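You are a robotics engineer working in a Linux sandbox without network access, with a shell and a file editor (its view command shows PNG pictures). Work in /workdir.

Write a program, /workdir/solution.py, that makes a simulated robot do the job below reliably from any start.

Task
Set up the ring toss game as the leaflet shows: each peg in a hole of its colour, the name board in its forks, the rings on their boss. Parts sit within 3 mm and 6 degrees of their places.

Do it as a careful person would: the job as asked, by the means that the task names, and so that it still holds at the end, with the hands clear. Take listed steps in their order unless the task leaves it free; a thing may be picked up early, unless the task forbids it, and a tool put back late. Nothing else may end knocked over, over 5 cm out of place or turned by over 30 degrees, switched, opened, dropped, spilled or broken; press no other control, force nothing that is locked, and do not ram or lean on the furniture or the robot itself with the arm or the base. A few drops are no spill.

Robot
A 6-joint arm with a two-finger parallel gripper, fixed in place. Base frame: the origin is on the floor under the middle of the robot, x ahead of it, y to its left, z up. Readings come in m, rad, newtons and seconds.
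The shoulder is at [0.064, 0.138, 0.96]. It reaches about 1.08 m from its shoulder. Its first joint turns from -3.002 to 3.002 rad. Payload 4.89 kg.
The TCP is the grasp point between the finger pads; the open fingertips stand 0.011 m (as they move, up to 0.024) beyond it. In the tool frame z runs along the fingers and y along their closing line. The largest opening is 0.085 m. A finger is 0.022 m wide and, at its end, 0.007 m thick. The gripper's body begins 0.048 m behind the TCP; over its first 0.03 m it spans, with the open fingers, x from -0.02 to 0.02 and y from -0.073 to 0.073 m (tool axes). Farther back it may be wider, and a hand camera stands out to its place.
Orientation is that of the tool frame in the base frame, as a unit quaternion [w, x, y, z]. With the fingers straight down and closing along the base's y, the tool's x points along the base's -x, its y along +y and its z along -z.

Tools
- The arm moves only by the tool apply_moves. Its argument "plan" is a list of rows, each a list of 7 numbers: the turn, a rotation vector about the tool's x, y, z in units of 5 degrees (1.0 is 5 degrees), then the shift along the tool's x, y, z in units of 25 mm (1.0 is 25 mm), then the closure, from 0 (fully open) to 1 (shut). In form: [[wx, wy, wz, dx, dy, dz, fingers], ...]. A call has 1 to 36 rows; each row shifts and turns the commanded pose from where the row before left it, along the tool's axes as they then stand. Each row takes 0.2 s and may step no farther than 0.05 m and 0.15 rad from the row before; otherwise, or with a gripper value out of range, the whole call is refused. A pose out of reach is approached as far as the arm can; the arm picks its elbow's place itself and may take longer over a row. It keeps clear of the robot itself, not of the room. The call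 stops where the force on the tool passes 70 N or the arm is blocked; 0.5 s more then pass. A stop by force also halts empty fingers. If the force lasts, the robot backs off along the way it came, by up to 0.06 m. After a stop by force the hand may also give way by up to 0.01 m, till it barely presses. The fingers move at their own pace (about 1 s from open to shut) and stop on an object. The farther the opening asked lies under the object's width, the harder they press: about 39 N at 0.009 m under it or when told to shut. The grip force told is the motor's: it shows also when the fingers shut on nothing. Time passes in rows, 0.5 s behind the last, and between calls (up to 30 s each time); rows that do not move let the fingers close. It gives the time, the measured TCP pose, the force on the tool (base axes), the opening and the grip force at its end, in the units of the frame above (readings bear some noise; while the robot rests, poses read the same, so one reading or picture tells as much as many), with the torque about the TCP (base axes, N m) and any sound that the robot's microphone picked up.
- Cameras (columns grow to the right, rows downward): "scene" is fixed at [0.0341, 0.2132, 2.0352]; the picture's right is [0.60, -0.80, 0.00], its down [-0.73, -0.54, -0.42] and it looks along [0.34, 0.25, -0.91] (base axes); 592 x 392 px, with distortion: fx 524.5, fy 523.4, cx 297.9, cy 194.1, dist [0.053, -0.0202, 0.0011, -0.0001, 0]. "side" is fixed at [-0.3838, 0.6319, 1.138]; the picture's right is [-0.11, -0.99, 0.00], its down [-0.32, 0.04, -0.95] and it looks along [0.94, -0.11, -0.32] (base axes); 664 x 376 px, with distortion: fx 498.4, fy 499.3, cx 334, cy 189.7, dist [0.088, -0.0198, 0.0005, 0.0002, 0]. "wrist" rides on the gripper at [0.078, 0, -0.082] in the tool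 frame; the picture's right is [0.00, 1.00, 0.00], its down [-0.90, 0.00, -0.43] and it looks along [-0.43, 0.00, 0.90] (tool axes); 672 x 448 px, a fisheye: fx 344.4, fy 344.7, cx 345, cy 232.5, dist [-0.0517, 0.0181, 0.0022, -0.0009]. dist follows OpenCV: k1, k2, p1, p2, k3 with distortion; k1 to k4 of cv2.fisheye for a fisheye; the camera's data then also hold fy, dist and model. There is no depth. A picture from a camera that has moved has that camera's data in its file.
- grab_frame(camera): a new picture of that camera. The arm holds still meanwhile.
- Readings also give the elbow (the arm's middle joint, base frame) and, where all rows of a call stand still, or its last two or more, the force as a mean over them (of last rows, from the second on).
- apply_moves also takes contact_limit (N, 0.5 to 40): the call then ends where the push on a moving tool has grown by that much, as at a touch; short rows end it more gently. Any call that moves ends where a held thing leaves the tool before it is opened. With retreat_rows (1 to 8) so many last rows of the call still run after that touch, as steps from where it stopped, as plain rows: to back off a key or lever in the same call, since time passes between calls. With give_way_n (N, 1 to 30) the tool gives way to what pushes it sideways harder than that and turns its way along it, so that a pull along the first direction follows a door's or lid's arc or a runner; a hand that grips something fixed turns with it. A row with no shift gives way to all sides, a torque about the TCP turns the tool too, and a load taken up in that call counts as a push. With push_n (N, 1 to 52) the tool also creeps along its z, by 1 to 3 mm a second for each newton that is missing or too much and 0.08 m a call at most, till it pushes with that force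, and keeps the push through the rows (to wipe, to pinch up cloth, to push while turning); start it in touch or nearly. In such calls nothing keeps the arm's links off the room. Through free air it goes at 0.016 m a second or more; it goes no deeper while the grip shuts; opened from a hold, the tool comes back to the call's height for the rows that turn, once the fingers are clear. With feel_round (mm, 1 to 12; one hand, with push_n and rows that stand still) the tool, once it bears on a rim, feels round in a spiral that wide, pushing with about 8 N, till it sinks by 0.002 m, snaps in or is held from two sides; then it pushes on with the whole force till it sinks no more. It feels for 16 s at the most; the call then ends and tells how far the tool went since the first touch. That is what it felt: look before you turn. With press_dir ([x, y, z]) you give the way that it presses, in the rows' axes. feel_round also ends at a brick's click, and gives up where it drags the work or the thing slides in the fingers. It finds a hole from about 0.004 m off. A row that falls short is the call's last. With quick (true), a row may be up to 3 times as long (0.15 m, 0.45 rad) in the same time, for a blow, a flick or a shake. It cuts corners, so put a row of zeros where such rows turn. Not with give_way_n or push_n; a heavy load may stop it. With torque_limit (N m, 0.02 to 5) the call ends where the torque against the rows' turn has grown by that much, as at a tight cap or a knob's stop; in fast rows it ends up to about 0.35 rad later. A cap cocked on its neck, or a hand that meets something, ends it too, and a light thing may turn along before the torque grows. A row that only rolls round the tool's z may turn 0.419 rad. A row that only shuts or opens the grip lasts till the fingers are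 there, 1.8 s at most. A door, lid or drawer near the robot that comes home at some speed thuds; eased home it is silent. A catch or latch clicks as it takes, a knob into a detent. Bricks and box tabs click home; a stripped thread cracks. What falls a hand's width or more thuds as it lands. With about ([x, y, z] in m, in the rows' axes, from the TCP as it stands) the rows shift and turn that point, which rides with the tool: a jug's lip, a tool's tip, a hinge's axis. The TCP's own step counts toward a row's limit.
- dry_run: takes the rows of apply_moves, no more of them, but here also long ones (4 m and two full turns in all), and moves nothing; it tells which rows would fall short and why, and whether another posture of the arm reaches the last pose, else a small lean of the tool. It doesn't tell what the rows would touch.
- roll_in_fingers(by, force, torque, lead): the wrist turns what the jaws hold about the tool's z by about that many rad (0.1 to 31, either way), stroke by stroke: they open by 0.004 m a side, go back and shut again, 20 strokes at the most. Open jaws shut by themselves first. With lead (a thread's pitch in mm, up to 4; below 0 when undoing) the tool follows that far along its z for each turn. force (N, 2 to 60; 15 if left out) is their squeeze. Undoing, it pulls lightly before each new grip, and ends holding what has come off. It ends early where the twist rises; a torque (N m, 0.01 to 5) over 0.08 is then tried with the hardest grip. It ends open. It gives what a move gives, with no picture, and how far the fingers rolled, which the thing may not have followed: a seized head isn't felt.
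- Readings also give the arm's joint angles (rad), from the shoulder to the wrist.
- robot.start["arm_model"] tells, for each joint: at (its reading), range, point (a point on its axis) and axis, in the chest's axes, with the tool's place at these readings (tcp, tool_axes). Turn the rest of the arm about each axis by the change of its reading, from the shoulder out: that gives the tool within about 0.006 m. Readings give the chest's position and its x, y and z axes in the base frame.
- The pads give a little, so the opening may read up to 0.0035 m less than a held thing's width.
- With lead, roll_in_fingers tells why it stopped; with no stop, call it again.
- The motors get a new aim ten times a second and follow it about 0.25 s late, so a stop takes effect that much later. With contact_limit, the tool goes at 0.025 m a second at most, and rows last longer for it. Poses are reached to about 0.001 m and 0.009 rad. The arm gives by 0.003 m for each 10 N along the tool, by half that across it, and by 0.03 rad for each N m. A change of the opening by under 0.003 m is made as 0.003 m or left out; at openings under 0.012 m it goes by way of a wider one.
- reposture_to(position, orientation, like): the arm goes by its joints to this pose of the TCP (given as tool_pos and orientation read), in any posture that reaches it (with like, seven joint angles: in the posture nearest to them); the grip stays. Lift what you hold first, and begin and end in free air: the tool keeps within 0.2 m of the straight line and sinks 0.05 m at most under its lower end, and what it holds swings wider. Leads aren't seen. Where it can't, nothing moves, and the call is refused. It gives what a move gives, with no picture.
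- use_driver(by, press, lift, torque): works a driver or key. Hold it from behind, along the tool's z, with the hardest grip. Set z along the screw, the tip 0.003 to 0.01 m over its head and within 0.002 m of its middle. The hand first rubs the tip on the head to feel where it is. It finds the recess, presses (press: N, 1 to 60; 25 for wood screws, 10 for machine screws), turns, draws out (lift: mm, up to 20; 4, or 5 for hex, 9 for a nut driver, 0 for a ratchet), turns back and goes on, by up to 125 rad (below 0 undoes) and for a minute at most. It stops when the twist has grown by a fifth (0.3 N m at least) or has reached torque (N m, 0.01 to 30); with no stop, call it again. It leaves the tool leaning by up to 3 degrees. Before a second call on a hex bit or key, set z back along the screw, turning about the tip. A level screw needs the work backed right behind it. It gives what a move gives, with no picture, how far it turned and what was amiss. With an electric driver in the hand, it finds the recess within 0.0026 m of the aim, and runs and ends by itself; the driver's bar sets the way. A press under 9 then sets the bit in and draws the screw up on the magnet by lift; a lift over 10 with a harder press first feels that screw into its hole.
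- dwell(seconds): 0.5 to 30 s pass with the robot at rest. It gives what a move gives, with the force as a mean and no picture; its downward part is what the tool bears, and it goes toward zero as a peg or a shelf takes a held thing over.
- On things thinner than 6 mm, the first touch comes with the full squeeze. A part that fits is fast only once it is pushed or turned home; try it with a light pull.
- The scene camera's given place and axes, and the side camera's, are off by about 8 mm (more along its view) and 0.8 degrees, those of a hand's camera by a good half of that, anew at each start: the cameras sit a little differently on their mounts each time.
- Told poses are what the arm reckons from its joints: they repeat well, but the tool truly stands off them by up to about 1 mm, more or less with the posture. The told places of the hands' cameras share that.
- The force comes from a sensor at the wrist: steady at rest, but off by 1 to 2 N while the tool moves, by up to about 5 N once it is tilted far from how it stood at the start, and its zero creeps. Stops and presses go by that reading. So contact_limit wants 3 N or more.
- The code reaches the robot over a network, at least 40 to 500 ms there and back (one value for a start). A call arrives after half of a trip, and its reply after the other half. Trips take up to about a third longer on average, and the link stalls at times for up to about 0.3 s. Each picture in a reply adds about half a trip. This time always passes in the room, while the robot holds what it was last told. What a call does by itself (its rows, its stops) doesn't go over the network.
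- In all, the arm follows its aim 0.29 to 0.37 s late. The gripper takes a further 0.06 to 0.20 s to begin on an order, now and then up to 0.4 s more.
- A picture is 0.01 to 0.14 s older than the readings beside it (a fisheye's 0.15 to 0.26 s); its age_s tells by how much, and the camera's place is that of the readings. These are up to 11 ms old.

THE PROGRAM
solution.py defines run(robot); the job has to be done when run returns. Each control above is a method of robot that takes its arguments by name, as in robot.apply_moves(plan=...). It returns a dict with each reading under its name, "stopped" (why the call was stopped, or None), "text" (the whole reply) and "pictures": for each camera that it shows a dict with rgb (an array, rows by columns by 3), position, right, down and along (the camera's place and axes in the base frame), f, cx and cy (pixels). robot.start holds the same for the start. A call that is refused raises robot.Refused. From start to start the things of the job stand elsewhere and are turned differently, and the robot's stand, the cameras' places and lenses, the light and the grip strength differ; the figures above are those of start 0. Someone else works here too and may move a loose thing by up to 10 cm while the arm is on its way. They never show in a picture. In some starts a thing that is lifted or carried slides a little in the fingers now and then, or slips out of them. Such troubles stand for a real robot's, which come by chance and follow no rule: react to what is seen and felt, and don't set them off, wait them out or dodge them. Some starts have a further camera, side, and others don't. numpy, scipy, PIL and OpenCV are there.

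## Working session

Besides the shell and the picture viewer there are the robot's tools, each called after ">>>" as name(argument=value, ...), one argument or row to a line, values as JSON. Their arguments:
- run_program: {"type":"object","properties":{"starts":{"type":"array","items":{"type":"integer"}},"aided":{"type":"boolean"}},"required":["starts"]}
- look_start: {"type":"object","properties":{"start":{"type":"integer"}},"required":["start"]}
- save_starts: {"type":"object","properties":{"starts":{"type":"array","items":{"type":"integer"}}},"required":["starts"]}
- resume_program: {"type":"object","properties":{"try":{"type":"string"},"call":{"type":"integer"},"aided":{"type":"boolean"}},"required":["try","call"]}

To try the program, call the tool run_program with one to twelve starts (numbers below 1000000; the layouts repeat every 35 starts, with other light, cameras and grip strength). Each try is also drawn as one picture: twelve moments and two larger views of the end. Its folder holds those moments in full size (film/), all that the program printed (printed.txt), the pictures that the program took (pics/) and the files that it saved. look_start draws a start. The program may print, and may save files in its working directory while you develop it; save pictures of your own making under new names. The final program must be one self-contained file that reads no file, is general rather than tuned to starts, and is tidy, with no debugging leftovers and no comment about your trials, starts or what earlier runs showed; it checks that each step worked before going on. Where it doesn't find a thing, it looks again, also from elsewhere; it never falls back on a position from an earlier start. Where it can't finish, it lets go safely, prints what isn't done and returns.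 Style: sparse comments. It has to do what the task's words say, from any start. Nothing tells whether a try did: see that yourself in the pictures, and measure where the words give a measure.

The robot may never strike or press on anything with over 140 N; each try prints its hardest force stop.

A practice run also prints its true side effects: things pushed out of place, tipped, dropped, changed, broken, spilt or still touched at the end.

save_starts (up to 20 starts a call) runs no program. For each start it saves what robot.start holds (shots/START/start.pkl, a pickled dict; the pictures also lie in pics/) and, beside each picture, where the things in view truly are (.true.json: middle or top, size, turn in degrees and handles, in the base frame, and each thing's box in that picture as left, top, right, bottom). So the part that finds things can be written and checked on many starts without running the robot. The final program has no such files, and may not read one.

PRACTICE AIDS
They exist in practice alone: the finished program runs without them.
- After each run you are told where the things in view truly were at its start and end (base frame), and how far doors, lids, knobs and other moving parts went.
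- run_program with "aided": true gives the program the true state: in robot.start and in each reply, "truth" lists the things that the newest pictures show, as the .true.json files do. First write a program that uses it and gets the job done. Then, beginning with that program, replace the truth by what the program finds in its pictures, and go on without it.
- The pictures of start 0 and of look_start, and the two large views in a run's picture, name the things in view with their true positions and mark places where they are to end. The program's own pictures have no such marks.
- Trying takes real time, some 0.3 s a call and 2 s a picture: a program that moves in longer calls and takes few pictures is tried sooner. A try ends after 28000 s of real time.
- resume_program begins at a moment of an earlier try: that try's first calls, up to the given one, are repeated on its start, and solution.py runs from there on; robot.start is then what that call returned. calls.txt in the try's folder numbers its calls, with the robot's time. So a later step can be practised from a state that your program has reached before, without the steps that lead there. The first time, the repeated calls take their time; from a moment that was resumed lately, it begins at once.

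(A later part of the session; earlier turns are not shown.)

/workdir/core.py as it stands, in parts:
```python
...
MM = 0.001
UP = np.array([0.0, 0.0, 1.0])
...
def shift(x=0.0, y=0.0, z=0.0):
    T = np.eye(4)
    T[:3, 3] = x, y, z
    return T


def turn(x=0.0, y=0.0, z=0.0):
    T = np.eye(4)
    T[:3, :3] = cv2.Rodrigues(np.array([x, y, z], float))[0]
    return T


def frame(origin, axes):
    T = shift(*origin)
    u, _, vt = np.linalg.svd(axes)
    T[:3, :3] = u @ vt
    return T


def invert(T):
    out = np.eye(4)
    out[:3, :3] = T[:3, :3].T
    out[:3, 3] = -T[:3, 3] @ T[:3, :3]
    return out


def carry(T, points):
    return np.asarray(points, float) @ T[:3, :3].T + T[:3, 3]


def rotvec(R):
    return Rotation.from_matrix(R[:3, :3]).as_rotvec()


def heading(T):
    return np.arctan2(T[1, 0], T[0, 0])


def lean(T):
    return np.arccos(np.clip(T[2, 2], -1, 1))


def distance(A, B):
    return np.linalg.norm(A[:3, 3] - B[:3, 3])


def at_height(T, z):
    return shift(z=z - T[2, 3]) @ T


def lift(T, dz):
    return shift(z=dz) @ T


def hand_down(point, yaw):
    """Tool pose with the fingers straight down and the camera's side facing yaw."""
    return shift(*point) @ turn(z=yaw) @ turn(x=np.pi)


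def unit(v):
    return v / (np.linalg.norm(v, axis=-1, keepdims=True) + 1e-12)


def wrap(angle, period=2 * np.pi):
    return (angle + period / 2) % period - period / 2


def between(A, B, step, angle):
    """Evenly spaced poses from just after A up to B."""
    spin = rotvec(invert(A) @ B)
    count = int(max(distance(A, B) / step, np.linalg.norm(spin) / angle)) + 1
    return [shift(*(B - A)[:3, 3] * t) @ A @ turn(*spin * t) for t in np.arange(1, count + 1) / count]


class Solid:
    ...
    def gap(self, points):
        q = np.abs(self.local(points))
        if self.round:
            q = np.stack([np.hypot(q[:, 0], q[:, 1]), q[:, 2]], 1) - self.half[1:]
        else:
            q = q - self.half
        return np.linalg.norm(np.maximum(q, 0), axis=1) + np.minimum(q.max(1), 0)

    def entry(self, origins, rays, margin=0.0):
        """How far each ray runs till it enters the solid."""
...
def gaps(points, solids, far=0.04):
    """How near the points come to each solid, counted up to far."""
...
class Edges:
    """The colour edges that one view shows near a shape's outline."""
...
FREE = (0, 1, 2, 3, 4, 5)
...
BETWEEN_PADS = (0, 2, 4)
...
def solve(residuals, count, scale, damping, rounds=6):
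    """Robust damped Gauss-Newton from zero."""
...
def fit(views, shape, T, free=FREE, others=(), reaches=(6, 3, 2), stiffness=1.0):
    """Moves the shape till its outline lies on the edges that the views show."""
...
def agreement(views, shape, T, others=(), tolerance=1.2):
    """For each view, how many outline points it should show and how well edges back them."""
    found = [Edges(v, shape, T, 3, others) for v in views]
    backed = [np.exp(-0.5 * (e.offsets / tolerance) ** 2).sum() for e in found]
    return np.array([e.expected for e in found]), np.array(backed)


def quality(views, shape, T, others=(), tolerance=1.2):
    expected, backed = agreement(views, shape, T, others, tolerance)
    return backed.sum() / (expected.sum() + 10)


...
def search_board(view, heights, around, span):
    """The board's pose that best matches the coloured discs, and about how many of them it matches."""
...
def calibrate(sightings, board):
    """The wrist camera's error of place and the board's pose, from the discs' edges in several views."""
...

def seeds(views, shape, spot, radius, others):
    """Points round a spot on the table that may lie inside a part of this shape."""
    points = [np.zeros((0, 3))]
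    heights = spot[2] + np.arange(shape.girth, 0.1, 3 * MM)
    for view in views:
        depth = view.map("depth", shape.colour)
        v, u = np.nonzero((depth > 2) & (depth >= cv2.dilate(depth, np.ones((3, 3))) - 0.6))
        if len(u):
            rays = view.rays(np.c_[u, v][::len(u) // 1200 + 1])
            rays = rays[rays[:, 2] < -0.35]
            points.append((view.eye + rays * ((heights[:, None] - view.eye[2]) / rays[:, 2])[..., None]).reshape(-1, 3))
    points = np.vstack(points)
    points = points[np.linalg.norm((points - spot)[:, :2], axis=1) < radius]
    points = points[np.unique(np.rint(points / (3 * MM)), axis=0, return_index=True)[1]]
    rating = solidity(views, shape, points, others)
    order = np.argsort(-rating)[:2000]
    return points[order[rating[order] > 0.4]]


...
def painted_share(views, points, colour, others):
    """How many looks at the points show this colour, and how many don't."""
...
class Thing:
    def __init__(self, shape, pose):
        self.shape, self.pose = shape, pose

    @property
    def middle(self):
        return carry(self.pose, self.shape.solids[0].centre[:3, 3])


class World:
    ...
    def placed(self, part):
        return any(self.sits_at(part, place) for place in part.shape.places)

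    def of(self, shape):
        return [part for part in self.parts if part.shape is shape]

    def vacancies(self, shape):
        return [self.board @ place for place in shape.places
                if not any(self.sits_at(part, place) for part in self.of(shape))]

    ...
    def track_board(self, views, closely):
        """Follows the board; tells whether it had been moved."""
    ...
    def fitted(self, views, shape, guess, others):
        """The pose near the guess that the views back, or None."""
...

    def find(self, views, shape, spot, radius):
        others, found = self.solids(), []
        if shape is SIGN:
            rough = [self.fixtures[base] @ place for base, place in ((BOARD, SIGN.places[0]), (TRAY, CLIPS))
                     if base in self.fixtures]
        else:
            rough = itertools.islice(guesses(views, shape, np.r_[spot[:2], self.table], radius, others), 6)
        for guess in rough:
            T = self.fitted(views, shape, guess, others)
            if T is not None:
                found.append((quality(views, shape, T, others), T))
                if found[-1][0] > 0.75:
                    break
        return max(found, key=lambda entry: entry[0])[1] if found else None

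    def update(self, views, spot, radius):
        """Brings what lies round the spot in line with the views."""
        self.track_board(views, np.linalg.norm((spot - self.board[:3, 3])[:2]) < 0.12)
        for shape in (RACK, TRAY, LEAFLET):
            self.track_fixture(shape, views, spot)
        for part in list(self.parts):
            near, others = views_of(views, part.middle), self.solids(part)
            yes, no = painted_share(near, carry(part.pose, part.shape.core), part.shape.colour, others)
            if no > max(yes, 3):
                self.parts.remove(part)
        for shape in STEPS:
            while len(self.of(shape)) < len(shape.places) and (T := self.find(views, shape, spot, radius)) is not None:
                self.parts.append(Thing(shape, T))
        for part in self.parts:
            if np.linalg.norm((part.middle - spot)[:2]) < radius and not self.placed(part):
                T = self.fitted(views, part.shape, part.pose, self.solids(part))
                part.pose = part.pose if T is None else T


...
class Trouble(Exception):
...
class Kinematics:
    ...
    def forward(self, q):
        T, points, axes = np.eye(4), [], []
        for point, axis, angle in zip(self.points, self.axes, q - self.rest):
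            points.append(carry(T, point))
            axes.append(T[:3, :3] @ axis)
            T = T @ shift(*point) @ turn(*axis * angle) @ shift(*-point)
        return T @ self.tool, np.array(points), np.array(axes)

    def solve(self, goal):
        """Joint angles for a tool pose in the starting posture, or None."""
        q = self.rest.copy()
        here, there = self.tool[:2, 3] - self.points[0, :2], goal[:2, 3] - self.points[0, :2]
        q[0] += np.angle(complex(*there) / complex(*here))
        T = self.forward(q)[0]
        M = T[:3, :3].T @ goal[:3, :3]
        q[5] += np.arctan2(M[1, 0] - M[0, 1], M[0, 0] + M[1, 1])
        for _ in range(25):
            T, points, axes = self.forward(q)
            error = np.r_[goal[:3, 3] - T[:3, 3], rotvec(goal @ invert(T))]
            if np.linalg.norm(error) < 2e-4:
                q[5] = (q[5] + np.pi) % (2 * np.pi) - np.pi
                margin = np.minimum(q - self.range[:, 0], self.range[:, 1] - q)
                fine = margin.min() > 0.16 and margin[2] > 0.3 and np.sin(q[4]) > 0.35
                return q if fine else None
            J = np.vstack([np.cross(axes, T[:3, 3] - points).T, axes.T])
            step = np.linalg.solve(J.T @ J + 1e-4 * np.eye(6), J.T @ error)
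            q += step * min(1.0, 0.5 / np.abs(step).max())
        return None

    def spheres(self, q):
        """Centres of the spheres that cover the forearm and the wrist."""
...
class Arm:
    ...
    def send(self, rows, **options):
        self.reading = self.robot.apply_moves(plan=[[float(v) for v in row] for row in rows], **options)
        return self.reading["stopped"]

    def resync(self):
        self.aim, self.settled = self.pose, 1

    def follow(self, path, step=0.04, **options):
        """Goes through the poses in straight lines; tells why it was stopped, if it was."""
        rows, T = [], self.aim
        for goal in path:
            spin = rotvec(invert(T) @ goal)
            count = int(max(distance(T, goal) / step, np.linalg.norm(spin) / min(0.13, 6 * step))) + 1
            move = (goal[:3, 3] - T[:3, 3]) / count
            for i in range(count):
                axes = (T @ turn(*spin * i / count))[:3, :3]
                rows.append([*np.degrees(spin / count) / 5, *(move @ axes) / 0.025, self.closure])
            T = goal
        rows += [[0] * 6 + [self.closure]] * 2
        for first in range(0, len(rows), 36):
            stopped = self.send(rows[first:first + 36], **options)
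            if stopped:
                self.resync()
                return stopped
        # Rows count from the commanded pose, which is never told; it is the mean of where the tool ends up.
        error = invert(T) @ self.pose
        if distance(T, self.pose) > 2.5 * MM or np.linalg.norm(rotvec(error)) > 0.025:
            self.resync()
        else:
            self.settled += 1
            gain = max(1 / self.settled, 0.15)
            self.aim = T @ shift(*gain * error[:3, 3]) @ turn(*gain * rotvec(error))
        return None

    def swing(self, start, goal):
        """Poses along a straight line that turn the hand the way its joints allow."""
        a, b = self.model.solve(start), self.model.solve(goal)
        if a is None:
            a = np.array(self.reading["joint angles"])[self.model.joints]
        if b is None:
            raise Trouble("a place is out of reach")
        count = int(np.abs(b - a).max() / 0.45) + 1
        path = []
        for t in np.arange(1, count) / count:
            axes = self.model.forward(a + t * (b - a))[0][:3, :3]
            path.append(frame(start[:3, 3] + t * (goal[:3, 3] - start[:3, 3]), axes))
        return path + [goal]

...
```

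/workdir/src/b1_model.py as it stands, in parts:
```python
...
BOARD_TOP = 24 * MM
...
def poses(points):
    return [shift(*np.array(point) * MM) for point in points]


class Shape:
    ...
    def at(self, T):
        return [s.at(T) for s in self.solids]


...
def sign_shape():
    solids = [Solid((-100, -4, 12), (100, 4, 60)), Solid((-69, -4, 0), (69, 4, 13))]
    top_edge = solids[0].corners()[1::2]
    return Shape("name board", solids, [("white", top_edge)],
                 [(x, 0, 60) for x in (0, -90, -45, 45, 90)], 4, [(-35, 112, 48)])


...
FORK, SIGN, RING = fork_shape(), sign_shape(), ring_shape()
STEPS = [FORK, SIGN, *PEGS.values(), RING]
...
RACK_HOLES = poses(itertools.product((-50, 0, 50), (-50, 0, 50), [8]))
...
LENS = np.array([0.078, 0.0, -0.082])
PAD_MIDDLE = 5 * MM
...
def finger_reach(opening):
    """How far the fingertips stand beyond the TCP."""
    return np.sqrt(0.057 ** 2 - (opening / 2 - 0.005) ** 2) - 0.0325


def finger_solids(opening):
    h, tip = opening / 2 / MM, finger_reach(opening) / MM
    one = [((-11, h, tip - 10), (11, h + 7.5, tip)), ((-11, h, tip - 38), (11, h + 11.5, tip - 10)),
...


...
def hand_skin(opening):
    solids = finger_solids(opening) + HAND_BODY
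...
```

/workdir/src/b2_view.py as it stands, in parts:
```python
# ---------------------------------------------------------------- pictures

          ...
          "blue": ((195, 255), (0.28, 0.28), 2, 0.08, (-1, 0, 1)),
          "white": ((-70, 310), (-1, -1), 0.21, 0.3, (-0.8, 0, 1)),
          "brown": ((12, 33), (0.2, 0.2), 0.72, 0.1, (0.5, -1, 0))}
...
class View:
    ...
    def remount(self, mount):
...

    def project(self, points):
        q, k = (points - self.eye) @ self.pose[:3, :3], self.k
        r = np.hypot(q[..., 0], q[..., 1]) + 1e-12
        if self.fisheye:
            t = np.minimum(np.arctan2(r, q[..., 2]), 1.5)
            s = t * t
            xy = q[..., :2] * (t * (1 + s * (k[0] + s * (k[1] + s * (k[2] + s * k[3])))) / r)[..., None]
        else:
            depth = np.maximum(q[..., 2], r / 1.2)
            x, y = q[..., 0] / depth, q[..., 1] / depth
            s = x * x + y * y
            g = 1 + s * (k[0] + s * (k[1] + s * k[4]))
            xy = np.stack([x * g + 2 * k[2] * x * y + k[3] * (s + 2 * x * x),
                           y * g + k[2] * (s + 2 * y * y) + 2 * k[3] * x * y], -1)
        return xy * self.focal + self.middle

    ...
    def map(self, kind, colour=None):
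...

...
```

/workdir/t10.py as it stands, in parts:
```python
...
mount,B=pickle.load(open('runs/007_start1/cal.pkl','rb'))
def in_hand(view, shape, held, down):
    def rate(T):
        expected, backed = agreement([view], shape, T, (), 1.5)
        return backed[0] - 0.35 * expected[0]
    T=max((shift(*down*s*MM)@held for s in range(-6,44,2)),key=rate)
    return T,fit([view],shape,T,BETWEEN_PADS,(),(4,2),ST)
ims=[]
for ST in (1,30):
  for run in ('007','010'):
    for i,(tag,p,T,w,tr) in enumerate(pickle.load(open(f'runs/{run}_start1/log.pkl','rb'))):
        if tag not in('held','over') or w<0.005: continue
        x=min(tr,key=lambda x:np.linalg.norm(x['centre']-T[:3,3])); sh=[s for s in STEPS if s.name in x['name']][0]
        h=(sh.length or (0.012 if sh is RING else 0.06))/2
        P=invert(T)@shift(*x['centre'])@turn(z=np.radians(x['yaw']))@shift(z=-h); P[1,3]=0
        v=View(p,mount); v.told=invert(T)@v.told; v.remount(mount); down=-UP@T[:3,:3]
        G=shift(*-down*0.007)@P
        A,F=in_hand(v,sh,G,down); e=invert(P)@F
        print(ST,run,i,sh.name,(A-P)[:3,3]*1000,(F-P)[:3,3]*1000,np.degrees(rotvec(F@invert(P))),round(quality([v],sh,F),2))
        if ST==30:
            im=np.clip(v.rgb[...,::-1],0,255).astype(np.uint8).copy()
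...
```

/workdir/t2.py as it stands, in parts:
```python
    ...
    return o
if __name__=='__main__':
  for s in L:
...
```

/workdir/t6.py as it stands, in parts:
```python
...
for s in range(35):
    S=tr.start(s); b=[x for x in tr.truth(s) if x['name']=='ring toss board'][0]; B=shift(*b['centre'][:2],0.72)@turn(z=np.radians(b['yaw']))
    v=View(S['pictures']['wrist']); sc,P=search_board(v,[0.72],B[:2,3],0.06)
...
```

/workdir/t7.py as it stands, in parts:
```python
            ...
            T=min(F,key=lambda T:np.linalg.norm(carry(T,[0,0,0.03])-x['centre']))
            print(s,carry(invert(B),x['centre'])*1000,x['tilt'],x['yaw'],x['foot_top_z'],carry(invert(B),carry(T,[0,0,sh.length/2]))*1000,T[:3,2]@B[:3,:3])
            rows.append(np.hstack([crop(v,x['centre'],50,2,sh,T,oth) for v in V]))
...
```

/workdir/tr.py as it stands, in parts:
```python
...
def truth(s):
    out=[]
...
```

View /workdir/v/a.png

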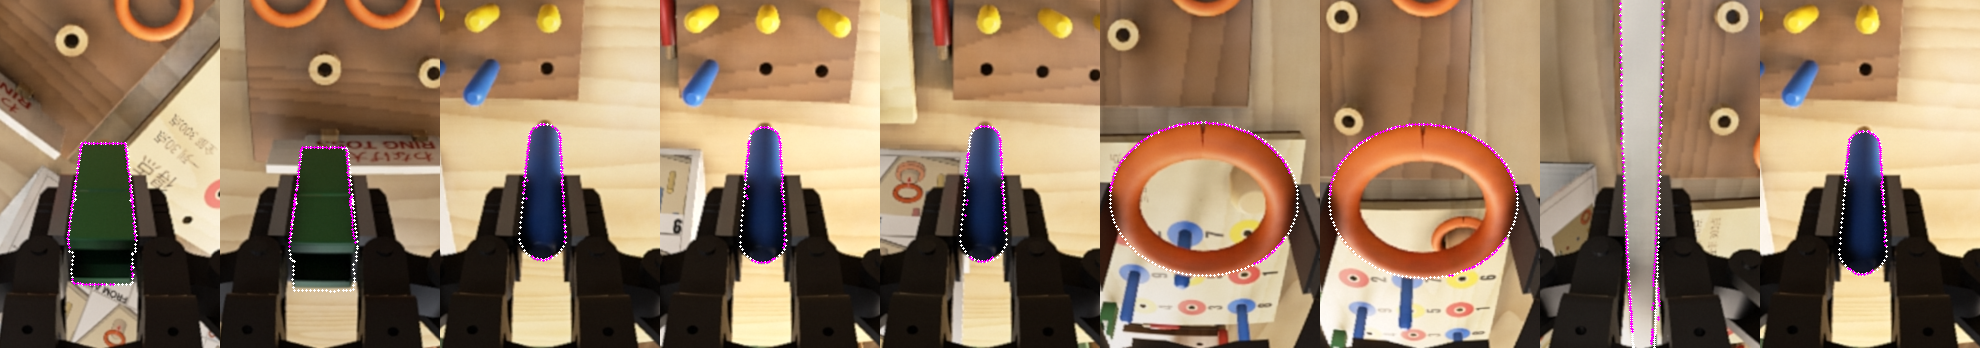

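```bash
cd /workdir; python3 - <<'E'
s=open('src/b2_view.py').read()
s=s.replace("(-0.8, 0, 1)","(-0.7, 0, 1)")
s=s.replace('''    def project(self, points):''','''    def seen_from(self, T):
        """The same picture with its camera given in the frame T, and nothing taken as hidden."""
        view = copy.copy(self)
        view.told, view.hand = invert(T) @ self.pose, []
        view.remount(np.eye(4))
        return view

    def project(self, points):''')
open('src/b2_view.py','w').write(s)
s=open('src/b4_find.py').read()
s+='''def in_hand(view, shape, held, down):
    """Where the part now sits between the pads, from a view in the tool frame."""
    def rate(T):
        expected, backed = agreement([view], shape, T, (), 1.5)
        return backed[0] - 0.35 * expected[0]

    aside = shift(y=np.clip((fit([view], shape, held, (1,), (), (5, 3)) - held)[1, 3], -MM, MM))
    down = unit(down * (1, 0, 1) + (0, 0, 0.01))
    slid = max((shift(*down * s * MM) @ aside @ held for s in np.arange(-6, 44, 1.5)), key=rate)
    if rate(slid) < rate(aside @ held) + 6:
        slid = aside @ held
    pivot = shift(z=finger_reach(2 * shape.girth) - 12 * MM)
    turned = max((pivot @ turn(y=a) @ invert(pivot) @ T for T in (slid, aside @ held)
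                  for a in np.arange(-0.9, 0.95, 0.1)), key=rate)
    turned = fit([view], shape, turned, BETWEEN_PADS, (), (6, 4, 2), 3)
    return invert(aside) @ (turned if rate(turned) > 1.3 * max(rate(slid), 0) + 15 else slid)


'''
open('src/b4_find.py','w').write(s)
s=open('src/b5_world.py').read()
s=s.replace("self.find(views, shape, spot, radius)) is not None:","self.find(views, shape, spot)) is not None:").replace("def find(self, views, shape, spot, radius):","def find(self, views, shape, spot):").replace("self.table], radius, others)","self.table], others)")
s=s.replace('''            if np.linalg.norm((part.middle - spot)[:2]) < radius and not self.placed(part):
                T = self.fitted(views, part.shape, part.pose, self.solids(part))
                part.pose = part.pose if T is None else T
''','''            if np.linalg.norm((part.middle - spot)[:2]) < radius:
                self.refit(views, part)
''')
s=s.replace('''    def update(self''','''    def refit(self, views, part):
        others = self.solids(part)
        before = quality(views, part.shape, part.pose, others)
        if self.placed(part) and before > 0.55:
            return
        T = self.fitted(views, part.shape, part.pose, others)
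        if T is not None and (not self.placed(part) or quality(views, part.shape, T, others) > before + 0.25):
            part.pose = T

    def update(self''')
open('src/b5_world.py','w').write(s)
s=open('src/b4_find.py').read()
s=s.replace("spot, radius, others","spot, others").replace("axis=1) < radius]","axis=1) < 0.2]")
open('src/b4_find.py','w').write(s)

s=open('src/c_arm.py').read()
a=s.index("    def follow(")
s=s[:a]+'''    def follow(self, path, step=0.04, **options):
        """Goes through the poses in straight lines; tells why it was stopped, if it was."""
        rows, T = [], self.aim
        for goal in path:
            for pose in between(T, goal, step, min(0.13, 6 * step)):
                move, T = invert(T) @ pose, pose
                rows.append([*np.degrees(rotvec(move)) / 5, *move[:3, 3] / 0.025, self.closure])
        rows += [[0] * 6 + [self.closure]] * 2
        for first in range(0, len(rows), 36):
            stopped = self.send(rows[first:first + 36], **options)
            if stopped:
                self.resync()
                return stopped
        # Rows count from the commanded pose, which is never told; it is the mean of where the tool ends up.
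        error = invert(T) @ self.pose
        if distance(T, self.pose) > 2.5 * MM or np.linalg.norm(rotvec(error)) > 0.025:
            self.resync()
        else:
            self.settled += 1
            gain = max(1 / self.settled, 0.15)
            self.aim = T @ shift(*gain * error[:3, 3]) @ turn(*gain * rotvec(error))
        return None

    def swing(self, start, goal):
        """Poses along a straight line that turn the hand the way its joints allow; None if out of reach."""
        a, b = self.model.solve(start, slack=0.1), self.model.solve(goal, slack=0.1)
        if a is None and distance(start, self.aim) < MM:
            a = np.array(self.reading["joint angles"])[self.model.joints]
        if a is None or b is None:
            return None
        count = int(np.abs(b - a).max() / 0.45) + 1
        path = []
        for t in np.arange(1, count) / count:
            axes = self.model.forward(a + t * (b - a))[0][:3, :3]
            path.append(frame(start[:3, 3] + t * (goal[:3, 3] - start[:3, 3]), axes))
        return path + [goal]

    def grip(self, opening):
        closure = float(np.clip(1 - opening / self.FULL_OPENING, 0, 1))
        if abs(closure - self.closure) > 0.01:
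            self.closure = closure
            self.send([[0] * 6 + [closure]])

    def feel_round(self):
        stopped = self.send([[0] * 6 + [self.closure]] * 3, push_n=9, feel_round=6,
                            press_dir=[float(v) for v in -self.pose[2, :3]])
        self.resync()
        return stopped


'''
s=s.replace("def solve(self, goal):","def solve(self, goal, slack=0.0):").replace("margin = np.minimum(q - self.range[:, 0], self.range[:, 1] - q)","margin = np.minimum(q - self.range[:, 0], self.range[:, 1] - q) + slack").replace("np.sin(q[4]) > 0.35","np.sin(q[4]) + slack > 0.35").replace("q[5] = (q[5] + np.pi) % (2 * np.pi) - np.pi","q[5] = wrap(q[5])")
s=s.replace('''    @property
    def force(self):
        return np.array(self.reading.get("mean force", self.reading["wrist_force"]))

''','')
open('src/c_arm.py','w').write(s)
E
cat > src/d_plan.py <<'E'
# ---------------------------------------------------------------- planning

class Grasp:
    """A tool pose in the part's frame, the width that it grips, and how much is to be said against it."""

    def __init__(self, pose, width, cost):
        self.pose, self.width, self.cost = pose, width, cost


def side_grasp(height, slant, width, depth=np.inf):
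    """Across the part's y, leaning from its axis by slant, the fingers reaching at most depth past the axis."""
    R = turn(x=np.pi) @ turn(y=slant)
    outward = np.array([-np.cos(slant) * np.sign(slant), 0, abs(np.sin(slant))])
    corner = 11 * MM * abs(outward[0]) + (finger_reach(width) - PAD_MIDDLE) * outward[2]
    return shift(z=height) @ R @ shift(*-(outward * max(0, corner - depth) + (0, 0, PAD_MIDDLE)))


@functools.cache
def grasps(shape):
    out = []
    if shape is RING:
        for slant, (depth, cost) in itertools.product((0, -0.26, 0.26, -0.5, 0.5), ((9 * MM, 0), (4.8 * MM, 0.3))):
            x = -6 * MM * np.sign(slant)
            z = finger_reach(0.068) - (depth - 5 * MM * abs(np.sin(slant))) / np.cos(slant)
            out.append(Grasp(shift(z=6 * MM) @ turn(x=np.pi) @ turn(y=slant) @ shift(-x, 0, -z), 0.069, cost + abs(slant)))
    elif shape is SIGN:
        for roll, slant in itertools.product((0, np.pi), (0, -0.26, 0.26, -0.5, 0.5)):
            out.append(Grasp(turn(z=roll) @ side_grasp(33 * MM, slant, 8 * MM), 8 * MM, 0))
    else:
        faces = [(0, 22 * MM), (np.pi / 2, 20 * MM)] if shape is FORK else [(0, 16 * MM)]
        depths = [(np.inf, 0), (shape.girth + 4 * MM, 0.2), (shape.girth - 1.5 * MM, 0.4), (shape.girth - 4 * MM, 1)]
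        for (roll, width), degrees, side in itertools.product(faces, (0, 15, 30, 45, 60, 75, 90, 120, 150), (1, -1)):
            heights = [shape.length - 22 * MM, shape.length - 14 * MM] if degrees <= 90 else [30 * MM]
            heights += [shape.length / 2] * (degrees >= 60)
            for (i, height), (depth, cost) in itertools.product(enumerate(heights), depths[:1 + 3 * (degrees > 15)]):
                if degrees or side > 0:
                    pose = turn(z=roll) @ side_grasp(height, side * np.radians(degrees), width, depth)
                    out.append(Grasp(pose, width, cost + 0.1 * i))
        if shape.length < 0.08:
            across = frame((0, 0, shape.length / 2), np.array([[0, 0, 1], [1, 0, 0], [0, 1, 0]]))
            for (roll, _), side, aside, depth in itertools.product(faces, (0, np.pi), (0, -4, 4), (1.5, 5.5)):
                back = finger_reach(shape.length) - shape.girth + depth * MM
                pose = turn(z=roll) @ across @ turn(z=side) @ shift(aside * MM, 0, -back)
                out.append(Grasp(pose, shape.length, 1 + 0.05 * abs(aside) + 0.1 * depth))
    return out


def rolls(shape):
    """The turns about its own axis that leave a part looking the same."""
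    count = {FORK: 2, SIGN: 1}.get(shape, 24)
    return [turn(z=2 * np.pi * i / count) for i in range(count)]


class Choices:
    """Poses that a part may be counted as having, or may be brought to, each with a cost."""

    def __init__(self, shape, entries):
        entries = [(T @ R, cost, kind) for T, cost, kind in entries for R in rolls(shape)]
        self.shape = shape
        self.poses = np.array([T for T, _, _ in entries]).reshape(-1, 4, 4)
        self.costs = np.array([cost for _, cost, _ in entries])
        self.kinds = [kind for _, _, kind in entries]


class Stance:
    def __init__(self, cost, tool, opening, part, kind):
        self.cost, self.tool, self.opening, self.part, self.kind = cost, tool, opening, part, kind


class Planner:
    def __init__(self, model, world):
        self.model, self.world = model, world
        self.failed = []

    def crowding(self, tool, width, solids, own):
        """How tight it is for the hand to come down to this pose and shut, and the best opening for that."""
        shut = gaps(carry(tool, hand_skin(round(width, 3))), solids)
        if shut.min() < 0.7 * MM:
            return None
        q = self.model.solve(tool)
        if q is None or self.model.solve(lift(tool, 0.09)) is None or gaps(self.model.spheres(q), solids, 0.1).min() < 0.07:
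            return None
        options = []
        for opening in {round(min(width + spare * MM, 0.085), 3) for spare in (16, 10, 6)}:
            skin = carry(tool, hand_skin(opening))
            room = np.min([gaps(skin + h * MM * UP, solids + own, 8 * MM) for h in (0, 10, 25, 50, 90)], 0)
            room[:len(shut)] = np.minimum(room[:len(shut)], shut)
            if room.min() > 0.7 * MM:
                options.append((0.7 * ((1 - room / (8 * MM)) ** 2).sum(), opening))
        return min(options, default=None)

    def stance(self, choices, grasp, solids, limit=np.inf):
        """The best tool pose for this grasp among the choices, if it costs less than the limit."""
        tools = choices.poses @ grasp.pose
        bounds = choices.costs + np.arccos(np.clip(-tools[:, 2, 2], -1, 1)) ** 2
        homeward = unit(self.model.points[0, :2] - tools[:, :2, 3])
        bounds += 0.15 * (1 - (tools[:, :2, 0] * homeward).sum(1)) + 9 * (tools[:, 2, 2] > -0.2)
        for T in self.failed:
            bounds += 1.0 * (np.abs(tools - T)[:, :3, 3].max(1) < 0.01) * (np.abs(tools - T)[:, :3, :3].max((1, 2)) < 0.2)
        best, limit = None, min(limit, 9)
        for i in np.argsort(bounds)[:150]:
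            if bounds[i] > limit - 0.03:
                break
            found = self.crowding(tools[i], grasp.width, solids, choices.shape.at(choices.poses[i]))
            if found and bounds[i] + found[0] < limit:
                limit = bounds[i] + found[0]
                best = Stance(limit, tools[i], found[1], choices.poses[i], choices.kinds[i])
        return best

    def unblocked(self, part, T, room):
        others = [s for other in self.world.parts if other is not part and not self.world.placed(other)
                  for s in other.shape.at(other.pose)]
        return gaps(carry(T, part.shape.skin), others).min(initial=1) > room

    def homes(self, part):
        """The part's vacant places and, for a new grip, the rack's free holes."""
        shape, world = part.shape, self.world
        places = world.vacancies(shape)[:1 if shape is RING else None]
        entries = [(T, 0, "place") for T in places if self.unblocked(part, T, 2 * MM)]
        if shape.length and RACK in world.located:
            holes = [world.fixtures[RACK] @ hole for hole in RACK_HOLES]
            entries += [(T @ turn(z=a), 1.2, "rack") for T in holes for a in np.arange(4 if shape is FORK else 1) * np.pi / 4
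                        if self.unblocked(part, T, 0.02) and distance(T, part.pose) > 0.01]
        return Choices(shape, entries)

    def rests(self, part):
        """Open spots where the part can be laid down and taken up again the right way."""
        shape, world, entries = part.shape, self.world, []
        solids = world.solids(part)
        slanted = Grasp(side_grasp(shape.length - 22 * MM, -np.pi / 4, 2 * shape.girth, shape.girth - 1.5 * MM),
                        2 * shape.girth, 0)
        for base in (b for b in (BOARD, TRAY, RACK) if b in world.fixtures):
            slab = base.solids[0]
            for x, y in itertools.product(*[np.linspace(0.055 - h, h - 0.055, int(h / 0.045) + 1) for h in slab.half[:2]]):
                spot = world.fixtures[base] @ shift(x, y, 2 * slab.half[2])
                standing = [s for s in solids if s.centre[2, 3] > spot[2, 3] or s.colour == shape.colour]
                if gaps(carry(spot, [(0, 0, 5 * MM)]), standing, 0.1).min(initial=1) < 0.05:
                    continue
                cost = 2 * distance(spot, part.pose)
                if not shape.length:
                    entries.append((spot, cost, "rest"))
                for yaw, roll in itertools.product(np.arange(8 if shape.length else 0) * np.pi / 4,
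                                                   (0, np.pi / 2)[:1 + (shape is FORK)]):
                    T = spot @ turn(z=yaw) @ shift(-shape.length / 2, 0, shape.girth) @ turn(y=np.pi / 2)
                    later = [self.crowding(T @ turn(z=a) @ slanted.pose, slanted.width, solids, []) for a in (0, np.pi)]
                    entries.append((T @ turn(z=roll), cost + min([c[0] for c in later if c], default=3), "rest"))
        return Choices(shape, entries)

    def pick(self, part):
        """The best grasp from which the part can go to its place, or else somewhere handier."""
        solids, start = self.world.solids(part), Choices(part.shape, [(part.pose, 0, "pick")])
        for targets in (self.homes, self.rests):
            targets, best, limit = targets(part), None, np.inf

            def least(grasp):
                return [(c.costs + np.arccos(np.clip(-(c.poses @ grasp.pose)[:, 2, 2], -1, 1)) ** 2).min(initial=9)
                        for c in (start, targets)]

            for grasp in sorted(grasps(part.shape), key=lambda g: g.cost + sum(least(g))):
                take = self.stance(start, grasp, solids, limit - grasp.cost - least(grasp)[1])
                put = take and self.stance(targets, grasp, solids, limit - grasp.cost - take.cost)
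                if put:
                    best, limit = (grasp, take), grasp.cost + take.cost + put.cost
            if best:
                return best
        raise Trouble(f"no room to grip a {part.shape.name}")

    def put(self, part, grasp):
        solids = self.world.solids(part)
        for targets in (self.homes, self.rests):
            if found := self.stance(targets(part), grasp, solids):
                return found
        raise Trouble(f"nowhere to put a {part.shape.name}")

    def free(self, tool, skin, solids, floor):
        points = carry(tool, skin)
        return points[:, 2].min() > floor and gaps(points, solids, 0.025).min() > 0.02

    def viewpoints(self, spot, count, here, reach=0.2):
        """Tool poses from which the wrist camera sees the spot from well different sides."""
        solids, skin, options = self.world.solids(), hand_skin(0.085), []
        screens = [s for s in solids if s.gap(spot[None])[0] > 2 * MM]
        probes = spot + 0.015 * np.array([(0, 0, 0), (1, 0, 0), (-1, 0, 0), (0, 1, 0), (0, -1, 0)])
        for azimuth, slant in itertools.product(np.arange(12) * np.pi / 6, (0.15, 0.45, 0.7, 0.9)):
            ray = np.array([np.sin(slant) * np.cos(azimuth), np.sin(slant) * np.sin(azimuth), np.cos(slant)])
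            for extra in np.arange(0, 0.2, 0.02):
                eye = spot + (reach + extra) * ray
                tool = hand_down(eye, azimuth) @ turn(y=0.245 - slant) @ shift(*-LENS)
                if self.free(tool, skin, solids, self.world.table + HEADROOM + 5 * MM):
                    q = self.model.solve(tool)
                    if q is not None and gaps(self.model.spheres(q), solids, 0.1).min() > 0.08:
                        hidden = np.min([s.entry(probes, unit(eye - probes)) for s in screens], 0) < reach
                        options.append((tool, ray, 1.5 * hidden.mean() + 4 * extra + 0.5 * abs(slant - 0.4)))
                    break
        chosen = []
        while options and len(chosen) < count:
            def cost(option):
                apart = min([np.arccos(min(1, option[1] @ other[1])) for other in chosen], default=0)
                return option[2] - 2.5 * min(apart, 0.75) + 0.05 * np.linalg.norm(rotvec(invert(here) @ option[0]))

            chosen.append(options.pop(int(np.argmin([cost(option) for option in options]))))
        chosen.sort(key=lambda option: self.model.solve(option[0])[5])
        return [tool for tool, _, _ in chosen]


E
cat > src/e_job.py <<'E'
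# ---------------------------------------------------------------- the job

class Job:
    def __init__(self, robot):
        self.robot, self.arm = robot, Arm(robot)
        self.mount = np.eye(4)
        self.world = self.planner = None
        self.held = self.grasp = None
        self.last_seen = None

    # ---- looking

    def snap(self):
        picture = self.robot.grab_frame(camera="wrist")["pictures"]["wrist"]
        return View(picture, self.mount, [s.at(self.arm.pose) for s in finger_solids(self.arm.width)])

    def views(self, spot, count, reach=0.2):
        views = []
        for tool in self.planner.viewpoints(spot, count, self.arm.aim, reach):
            self.hover(tool, 0)
            if distance(tool, self.arm.aim) > 5 * MM:
                self.move([tool])
            views.append(self.snap())
        return views

    def look(self, spot, count, radius):
        self.world.update(self.views(spot, count, 0.2 + radius / 2), spot, radius)

    def spot_board(self):
        """The board's rough pose, from any camera."""
        pictures, home = dict(self.robot.start["pictures"]), self.arm.aim
        for angle in (0, 0.5, 1.0, 1.5, -0.5, -1.0, -1.5):
            if angle:
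                self.arm.follow(self.arm.swing(self.arm.aim, turn(z=angle) @ home) or [])
                pictures = {name: self.robot.grab_frame(camera=name)["pictures"][name] for name in pictures}
            found = []
            for view in map(View, pictures.values()):
                heights = [z for z in view.eye[2] - np.geomspace(0.15, 1.7, 45) if 0.55 < z < 0.95]
                found.append(search_board(view, heights, (0.3, 0.3 * np.sign(angle + 0.1)), 0.8))
            score, board = max(found, key=lambda entry: entry[0])
            if score > 3.3:
                return board
        raise Trouble("the board is nowhere to be seen")

    def locate_board(self):
        """Finds the board closely, and with it how the wrist camera sits on its mount."""
        board = self.spot_board()
        for count, reach in ((1, 0.4), (6, 0.25), (6, 0.25), (6, 0.28)):
            self.world = World(board)
            self.planner = Planner(self.arm.model, self.world)
            sightings = []
            for view in self.views(carry(board, (-0.035, -0.01, BOARD_TOP)), count, reach):
                heights = board[2, 3] + np.arange(-0.07, 0.08, 0.02) * (1 if count == 1 else 0.3)
                score, rough = search_board(view, heights, board[:2, 3], 0.33)
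                if score > 2.5:
                    rough = fit([view], BOARD, rough, FREE, (), (10, 5, 2), 0.01)
                    sightings.append(Edges(view, BOARD, rough, 2))
                    board = shift(*rough[:3, 3]) @ turn(z=heading(rough))
            if len(sightings) > 3:
                mount, fine, error = calibrate(sightings, board)
                say("calibration", len(sightings), error, mount[:3, 3] / MM, fine[:3, 3] / MM)
                if error < 0.8:
                    self.mount, self.world.fixtures[BOARD] = mount, fine
                    return
        raise Trouble("the board can't be made out")

    def search(self, done, near):
        """Looks over the table, nearest spots first, till done() holds."""
        grid = [(x, y) for x in (-0.28, 0.3) for y in (0.04, -0.17, 0.25)]
        grid += [(0, 0), (0, -0.2), (-0.52, 0.15), (-0.52, -0.1), (0.55, 0.15), (0.55, -0.1)]
        spots = sorted(carry(self.world.board, [(x, y, 0.03) for x, y in grid]), key=lambda s: np.linalg.norm(s - near))
        for spot in [np.r_[near[:2], self.world.table + 0.03], *spots]:
            self.look(spot, 4, 0.2)
            if done():
                return True
        return False

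    def survey(self):
        for x in (-0.28, 0.3):
            self.look(carry(self.world.board, (x, 0.04, 0.03)), 4, 0.2)
        for shape in (RACK, TRAY):
            if shape not in self.world.located:
                self.search(lambda: shape in self.world.located, self.world.board[:3, 3])

    # ---- moving

    def move(self, path, step=0.04, **options):
        stopped = self.arm.follow(path, step, **options)
        self.check_grip()
        if stopped:
            say("stopped", stopped[:90])
        if stopped and not options:
            raise Trouble("the arm was stopped")
        return stopped

    def check_grip(self):
        if self.held and self.arm.width < self.grasp.width - 4 * MM:
            self.last_seen, name, self.held = self.arm.pose[:3, 3], self.held.shape.name, None
            raise Trouble(f"a {name} slipped out of the fingers")

    def hover(self, goal, rise):
        """Goes by the lowest clear way to a point over the goal, at least rise above it."""
        start, world = self.arm.aim, self.world
        skin, solids, floor = hand_skin(round(self.arm.width, 3)), world.solids(), world.table + HEADROOM
        if self.held:
            skin, floor = np.vstack([skin, carry(invert(self.grasp.pose), self.held.shape.skin)]), world.table
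        for z in np.arange(min(start[2, 3], goal[2, 3] + rise), world.table + 0.45, 0.012):
            a, b = at_height(start, max(z, start[2, 3])), at_height(goal, max(z, goal[2, 3] + rise))
            if not (self.planner.free(a, skin, solids, floor) and self.planner.free(b, skin, solids, floor)):
                continue
            path = self.arm.swing(a, b)
            if path and all(self.planner.free(T, skin, solids, floor - 5 * MM)
                            for A, B in zip([a] + path, path) for T in between(A, B, 0.02, 0.15)):
                if a[2, 3] > start[2, 3] + MM:
                    self.move([a], 0.025)
                self.move(path, 0.03 if self.held else 0.04)
                return
        raise Trouble("there is no clear way")

    def lower(self, goal, past=0.0):
        """Feels its way down to the goal, or a little past it; tells how far above the goal it ended."""
        self.move([at_height(goal, self.arm.aim[2, 3])], 0.01)
        for _ in range(4):
            before = self.arm.pose[2, 3]
            stopped = self.move([lift(goal, -past)], 0.004, contact_limit=4)
            height = self.arm.pose[2, 3] - goal[2, 3]
            if not stopped or height < 2 * MM or before - self.arm.pose[2, 3] < MM:
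                break
        return height

    def rise(self, height):
        self.move([lift(self.arm.aim, height)], 0.007)

    # ---- handling

    def take(self, part):
        grasp, stance = self.planner.pick(part)
        say("take", part.shape.name, grasp.width / MM, stance.opening / MM, np.degrees(lean(part.pose)),
            np.degrees(np.pi - lean(stance.tool)), grasp.cost, stance.cost)
        self.hover(stance.tool, 0.03)
        self.arm.grip(stance.opening)
        yes, no = painted_share([self.snap()], carry(part.pose, part.shape.core), part.shape.colour,
                                self.world.solids(part))
        if no > max(yes, 1.5):
            raise Trouble(f"a {part.shape.name} was moved")
        self.planner.failed.append(stance.tool)
        if self.lower(stance.tool) > 2.5 * MM:
            raise Trouble(f"something is in the way of a {part.shape.name}")
        self.arm.grip(0)
        width, pose = self.arm.width, stance.part
        if abs(width - grasp.width) > 4.5 * MM:
            self.arm.grip(stance.opening)
            raise Trouble(f"the fingers missed a {part.shape.name}")
        self.planner.failed.pop()
        if part.shape is FORK and grasp.width < 0.03 and (width > 21 * MM) != (grasp.width > 21 * MM):
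            pose = pose @ turn(z=np.pi / 2)
        # The pads centre the part and square it to themselves.
        error = invert(stance.tool) @ self.arm.pose
        planned = invert(pose) @ stance.tool
        self.grasp = Grasp(planned @ shift(error[0, 3], 0, error[2, 3]) @ turn(y=rotvec(error)[1]), width, 0)
        self.held = part
        self.world.parts.remove(part)
        self.rise(0.025)

    def inspect(self):
        """Looks at how the part sits in the fingers, and at the board."""
        view, tool, shape = self.snap(), self.arm.pose, self.held.shape
        before = invert(self.grasp.pose)
        held = in_hand(view.seen_from(tool), shape, before, -tool[2, :3])
        if distance(held, before) > 0:
            say("  in hand", (held - before)[:3, 3] / MM, np.degrees(rotvec(held @ invert(before))[1]))
        self.grasp.pose = invert(held)
        view.hand += shape.at(tool @ held)
        return view

    def aim_at(self, stance):
        """Brings the part over the stance's target; the target, or None if it has to be chosen anew."""
        world, target = self.world, stance.part
        self.hover(target @ self.grasp.pose, 0.055)
        view, board = self.inspect(), world.board
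        if world.track_board([view], stance.kind == "place"):
            return None
        if stance.kind == "place":
            target = world.board @ invert(board) @ target
        clear = self.planner.crowding(target @ self.grasp.pose, self.grasp.width, world.solids(), [])
        return target if clear else None

    def seat(self, target, kind):
        """Lowers the held part onto its target; tells whether it is home."""
        shape = self.held.shape
        height = self.lower(target @ self.grasp.pose, 6 * MM)
        say("  touch", kind, height / MM)
        if kind == "rest" or height < 3.5 * MM:
            return True
        self.inspect()
        height = (self.arm.pose - target @ self.grasp.pose)[2, 3]
        if 3.5 * MM < height < 20 * MM and shape.length:
            stopped = self.arm.feel_round()
            self.check_grip()
            height = (self.arm.pose - target @ self.grasp.pose)[2, 3]
            say("  felt", height / MM, (self.arm.pose - target @ self.grasp.pose)[:2, 3] / MM, str(stopped)[17:60])
        return height < 3.5 * MM

    def put(self):
        part = self.held
        self.hover(self.arm.aim, 0)
        self.inspect()
        for x, y in ((0, 0), (0, 0), (2, 0), (-2, 0), (0, 2), (0, -2), (3, 2), (-3, -2)):
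            stance = self.planner.put(part, self.grasp)
            say("put", stance.kind, np.degrees(np.pi - lean(stance.tool)), stance.cost)
            target = self.aim_at(stance)
            if target is None:
                continue
            if self.seat(shift(*self.world.board[:3, :2] @ (x * MM, y * MM)) @ target, stance.kind):
                self.release(stance.opening, target)
                return
            self.rise(0.025)
        raise Trouble(f"a {part.shape.name} won't go in")

    def release(self, opening, pose):
        part, self.held = self.held, None
        part.pose = pose
        self.world.parts.append(part)
        self.arm.grip(opening)
        self.rise(0.03)

    def recover(self):
        """Sets down what is still held, as gently as can be, and lifts the hand."""
        if self.held:
            try:
                stance = self.planner.stance(self.planner.rests(self.held), self.grasp, self.world.solids())
                if stance:
                    self.hover(stance.tool, 0.03)
                self.lower(stance.tool if stance else at_height(self.arm.aim, self.world.table), 6 * MM)
                self.release(self.grasp.width + 0.012, self.arm.pose @ invert(self.grasp.pose))
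            except Trouble:
                self.held = None
        if self.arm.width < 0.012:
            self.arm.grip(0.012)
        self.arm.follow([lift(self.arm.aim, 0.03)], 0.007)

    # ---- the leaflet's steps

    def fetch(self, part):
        self.last_seen = part.middle
        self.look(part.middle, 2 if lean(part.pose) < 0.1 else 4, 0.02)
        if part in self.world.parts and not self.world.placed(part):
            self.take(part)
            self.put()

    def step(self, shape):
        world, tries = self.world, {}

        def loose():
            return [part for part in world.of(shape) if not world.placed(part)]

        for _ in range(3 * len(shape.places) + 9):
            try:
                if not world.vacancies(shape):
                    self.look(carry(world.board, np.mean(shape.places, 0)[:3, 3] + 0.03 * UP), 3, 0.14)
                    if not world.vacancies(shape):
                        return True
                elif loose():
                    part = min(loose(), key=lambda p: tries.get(p, 0) // 2 + lean(p.pose) + np.linalg.norm(p.middle))
                    tries[part] = tries.get(part, 0) + 1
                    self.fetch(part)
                elif not self.search(lambda: loose() or not world.vacancies(shape), self.last_seen):
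                    print(f"A {shape.name} is nowhere to be seen.")
                    return False
            except Trouble as trouble:
                print(f"Trying again: {trouble}.")
                self.recover()
        return False

    def work(self):
        self.locate_board()
        self.last_seen = self.world.board[:3, 3]
        self.survey()
        say("survey", [len(self.world.of(s)) for s in STEPS], len(self.world.located))
        for _ in range(3):
            for shape in STEPS:
                if self.world.vacancies(shape) and not self.step(shape):
                    return
            self.look(self.world.board[:3, 3] + 0.05 * UP, 4, 0.2)
            if not self.undone():
                return

    def undone(self):
        return [shape.name for shape in STEPS if not self.world or self.world.vacancies(shape)]


def run(robot):
    job = Job(robot)
    DEBUG.start(job)
    try:
        job.work()
    except (Trouble, robot.Refused) as trouble:
        print(f"Stopping: {trouble}.")
        if job.world:
            job.recover()
    print("Not done: " + ", ".join(job.undone()) + "." if job.undone() else "The game is set up.")
    DEBUG.end()
E
cat > dbg.py <<'E'


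import pickle, time
class DEBUG:
    log=[]; lines=[]
    @staticmethod
    def start(job):
        DEBUG.job=job; DEBUG.t0=time.time(); r=job.robot; grab=r.grab_frame
        def g(**k):
            o=grab(**k); p=dict(o['pictures'][k['camera']]); p['rgb']=cv2.imencode('.png',np.ascontiguousarray(p['rgb']))[1]
            w=job.world
            DEBUG.log.append(dict(pic=p,tool=job.arm.pose,width=job.arm.width,truth=o.get('truth'),mount=job.mount,t=o['time_s'],
              held=job.held and (job.held.shape.name,job.grasp.pose), fix=w and {k.name:v for k,v in w.fixtures.items()},loc=w and [k.name for k in w.located],parts=w and [(q.shape.name,q.pose) for q in w.parts]))
            return o
        class R:
            start=r.start; apply_moves=r.apply_moves; grab_frame=staticmethod(g); Refused=r.Refused
        job.robot=R
    @staticmethod
    def end():
        pickle.dump(DEBUG.log,open('log.pkl','wb'))
        print('real %.0fs cpu %.0fs pics %d'%(time.time()-DEBUG.t0,time.process_time(),len(DEBUG.log)))
_print=print
def say(*a):
    f=lambda x:('%.1f'%x if abs(x)>=3 else '%.2f'%x) if isinstance(x,(float,np.floating)) else '['+' '.join(map(f,x))+']' if isinstance(x,(np.ndarray,list)) else str(x)
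    with open('trace.txt','a') as o: o.write('%d #%d '%(DEBUG.job.arm.reading['time_s'],len(DEBUG.log))+' '.join(map(f,a))+'\n')
def print(*a):
    say('>>',*a); _print(*a)
_run=run
def run(robot):
    try: _run(robot)
    except Exception:
        DEBUG.end(); raise
E
sed -i 's/^LENS = /HEADROOM = 0.115\nLENS = /' src/b1_model.py
echo 'cat src/a_geom.py src/b*.py src/c*.py src/d*.py src/e*.py > core.py; cat core.py dbg.py > solution.py' > build.sh; sh build.sh
cat > t11.py <<'E'
from core import *; import tr, time, sys
np.set_printoptions(precision=1,suppress=True,linewidth=150)
# planner test on the true layouts (lying parts: the tenon is taken as pointing at the rack)
def world(s):
    T=tr.truth(s); b=[x for x in T if x['name']=='ring toss board'][0]; B=shift(*b['centre'][:2],0.72)@turn(z=np.radians(b['yaw'])); W=World(B)
    y=[x for x in T if x['name']=='yellow peg']; sg=[x for x in T if x['name']=='name board'][0]
    W.fixtures[RACK]=shift(*np.mean([x['centre'][:2] for x in y],0),0.72)@turn(z=np.radians(y[0]['yaw'])); W.fixtures[TRAY]=shift(*sg['centre'][:2],0.72)@turn(z=np.radians(sg['yaw']))@shift(0,-0.076); W.located={RACK,TRAY}
    for x in T:
        sh=[k for k in STEPS if k.name in x['name']]
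        if not sh or x['tilt']: continue
        W.parts.append(Thing(sh[0],shift(*x['centre'][:2],x['foot_top_z'][0])@turn(z=np.radians(x['yaw']))))
    return W
if __name__=='__main__':
  for s in map(int,sys.argv[1:]):
    W=world(s); P=Planner(Kinematics(tr.start(s)),W); o=[]
    for sh in STEPS:
        for p in sorted(W.of(sh),key=lambda p:np.linalg.norm(p.middle)):
            t=time.time(); n=len(P.viewpoints(p.middle,2,np.eye(4))); t1=time.time()
            try:
                g,st=P.pick(p); W.parts.remove(p); pt=P.put(p,g); p.pose=pt.part; W.parts.append(p)
                o.append('%s v%d %d/%d %s c%.1f+%.1f %.1f+%.1fs'%(sh.name[:3],n,round(np.degrees(np.pi-lean(st.tool))),round(np.degrees(np.pi-lean(pt.tool))),pt.kind[0],st.cost,pt.cost,t1-t,time.time()-t1))
            except Trouble as e: o.append(str(e))
    print(s,' | '.join(o))
E
python3 t11.py 1 22
```

```text
1 for v2 0/0 p c0.0+0.0 0.2+0.2s | for v2 0/0 p c0.0+0.0 0.2+0.1s | nam v2 0/0 p c0.2+0.1 0.2+0.1s | blu v2 0/0 p c0.0+0.0 0.2+0.1s | blu v2 0/0 p c0.0+0.0 0.2+0.1s | blu v2 0/0 r c0.0+1.2 0.2+0.1s | yel v2 0/0 p c0.0+0.0 0.2+0.1s | yel v2 0/0 p c0.0+0.0 0.2+0.1s | yel v2 0/0 r c0.0+1.2 0.2+0.1s | red v2 0/0 p c0.0+0.0 0.2+0.2s | red v2 0/0 p c0.0+0.0 0.2+0.2s | rin v2 0/0 p c0.5+0.5 0.2+1.9s | rin v2 0/0 p c0.5+0.5 0.2+1.6s | rin v2 0/0 p c0.5+0.5 0.2+1.4s | no room to grip a ring
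22 for v2 0/0 p c0.0+0.1 0.2+0.1s | for v2 0/0 p c0.0+0.0 0.2+0.1s | nam v2 0/0 p c0.2+0.1 0.2+0.1s | blu v2 0/0 p c0.1+0.0 0.2+0.1s | blu v2 15/15 p c0.1+0.1 0.2+0.3s | blu v2 15/15 r c0.1+1.3 0.3+0.6s | yel v2 0/0 p c0.0+0.0 0.2+0.1s | yel v2 0/0 p c0.0+0.0 0.2+0.1s | yel v2 15/15 r c0.1+1.3 0.2+0.4s | red v2 30/30 p c0.3+0.4 0.3+1.7s | rin v2 0/0 p c0.5+0.5 0.2+1.6s | rin v2 0/0 p c0.5+0.5 0.2+1.6s | no room to grip a ring | rin v2 0/0 p c0.5+0.5 0.2+1.4s
```

```bash
cd /workdir; sed -i "s/if not sh or x\['tilt'\]: continue/if not sh or x['tilt'] or 'toss' in x['name']: continue/" t11.py; python3 t11.py 22 14 11 | sed 's/ [0-9.]*+[0-9.]*s//g'; ls src; tail -3 solution.py
```

```text
22 for v2 0/0 p c0.0+0.1 | for v2 0/0 p c0.0+0.0 | nam v2 0/0 p c0.2+0.1 | blu v2 0/0 p c0.1+0.0 | blu v2 15/15 p c0.1+0.1 | blu v2 15/15 p c0.1+0.1 | yel v2 0/0 p c0.0+0.0 | yel v2 0/0 p c0.0+0.0 | yel v2 15/15 p c0.1+0.1 | red v2 30/30 p c0.3+0.4 | rin v2 0/0 p c0.5+0.5 | rin v2 0/0 p c0.5+0.5 | rin v2 0/0 p c0.5+0.5
14 for v2 0/0 p c0.0+0.0 | for v2 0/0 p c0.0+0.0 | nam v2 0/0 p c0.2+0.1 | blu v2 15/15 p c0.1+0.1 | blu v2 15/15 p c0.1+0.1 | blu v2 15/15 p c0.1+0.1 | yel v2 0/0 p c0.0+0.0 | yel v2 0/0 p c0.0+0.0 | yel v2 15/15 p c0.1+0.1 | red v2 0/0 p c0.0+0.0 | red v2 0/0 p c0.0+0.0 | rin v2 0/0 p c0.5+0.5 | rin v2 0/0 p c0.5+0.5 | rin v2 0/0 p c0.5+0.5
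11 for v2 0/0 p c0.1+0.0 | for v2 0/0 p c0.0+0.0 | nam v2 0/0 p c0.1+0.2 | blu v2 0/0 p c0.0+0.0 | blu v2 0/0 p c0.0+0.0 | blu v2 15/15 p c0.1+0.1 | yel v2 0/0 p c0.0+0.0 | yel v2 0/0 p c0.0+0.0 | yel v2 0/0 p c0.0+0.0 | red v2 0/0 p c0.0+0.0 | red v2 0/0 p c0.0+0.0 | rin v2 0/0 p c0.5+0.5 | rin v2 0/0 p c0.5+0.5 | rin v2 0/0 p c0.5+0.5
a_geom.py
b1_model.py
b2_view.py
b3_fit.py
b4_find.py
b5_world.py
c_arm.py
d_plan.py
e_job.py
    try: _run(robot)
    except Exception:
        DEBUG.end(); raise
```

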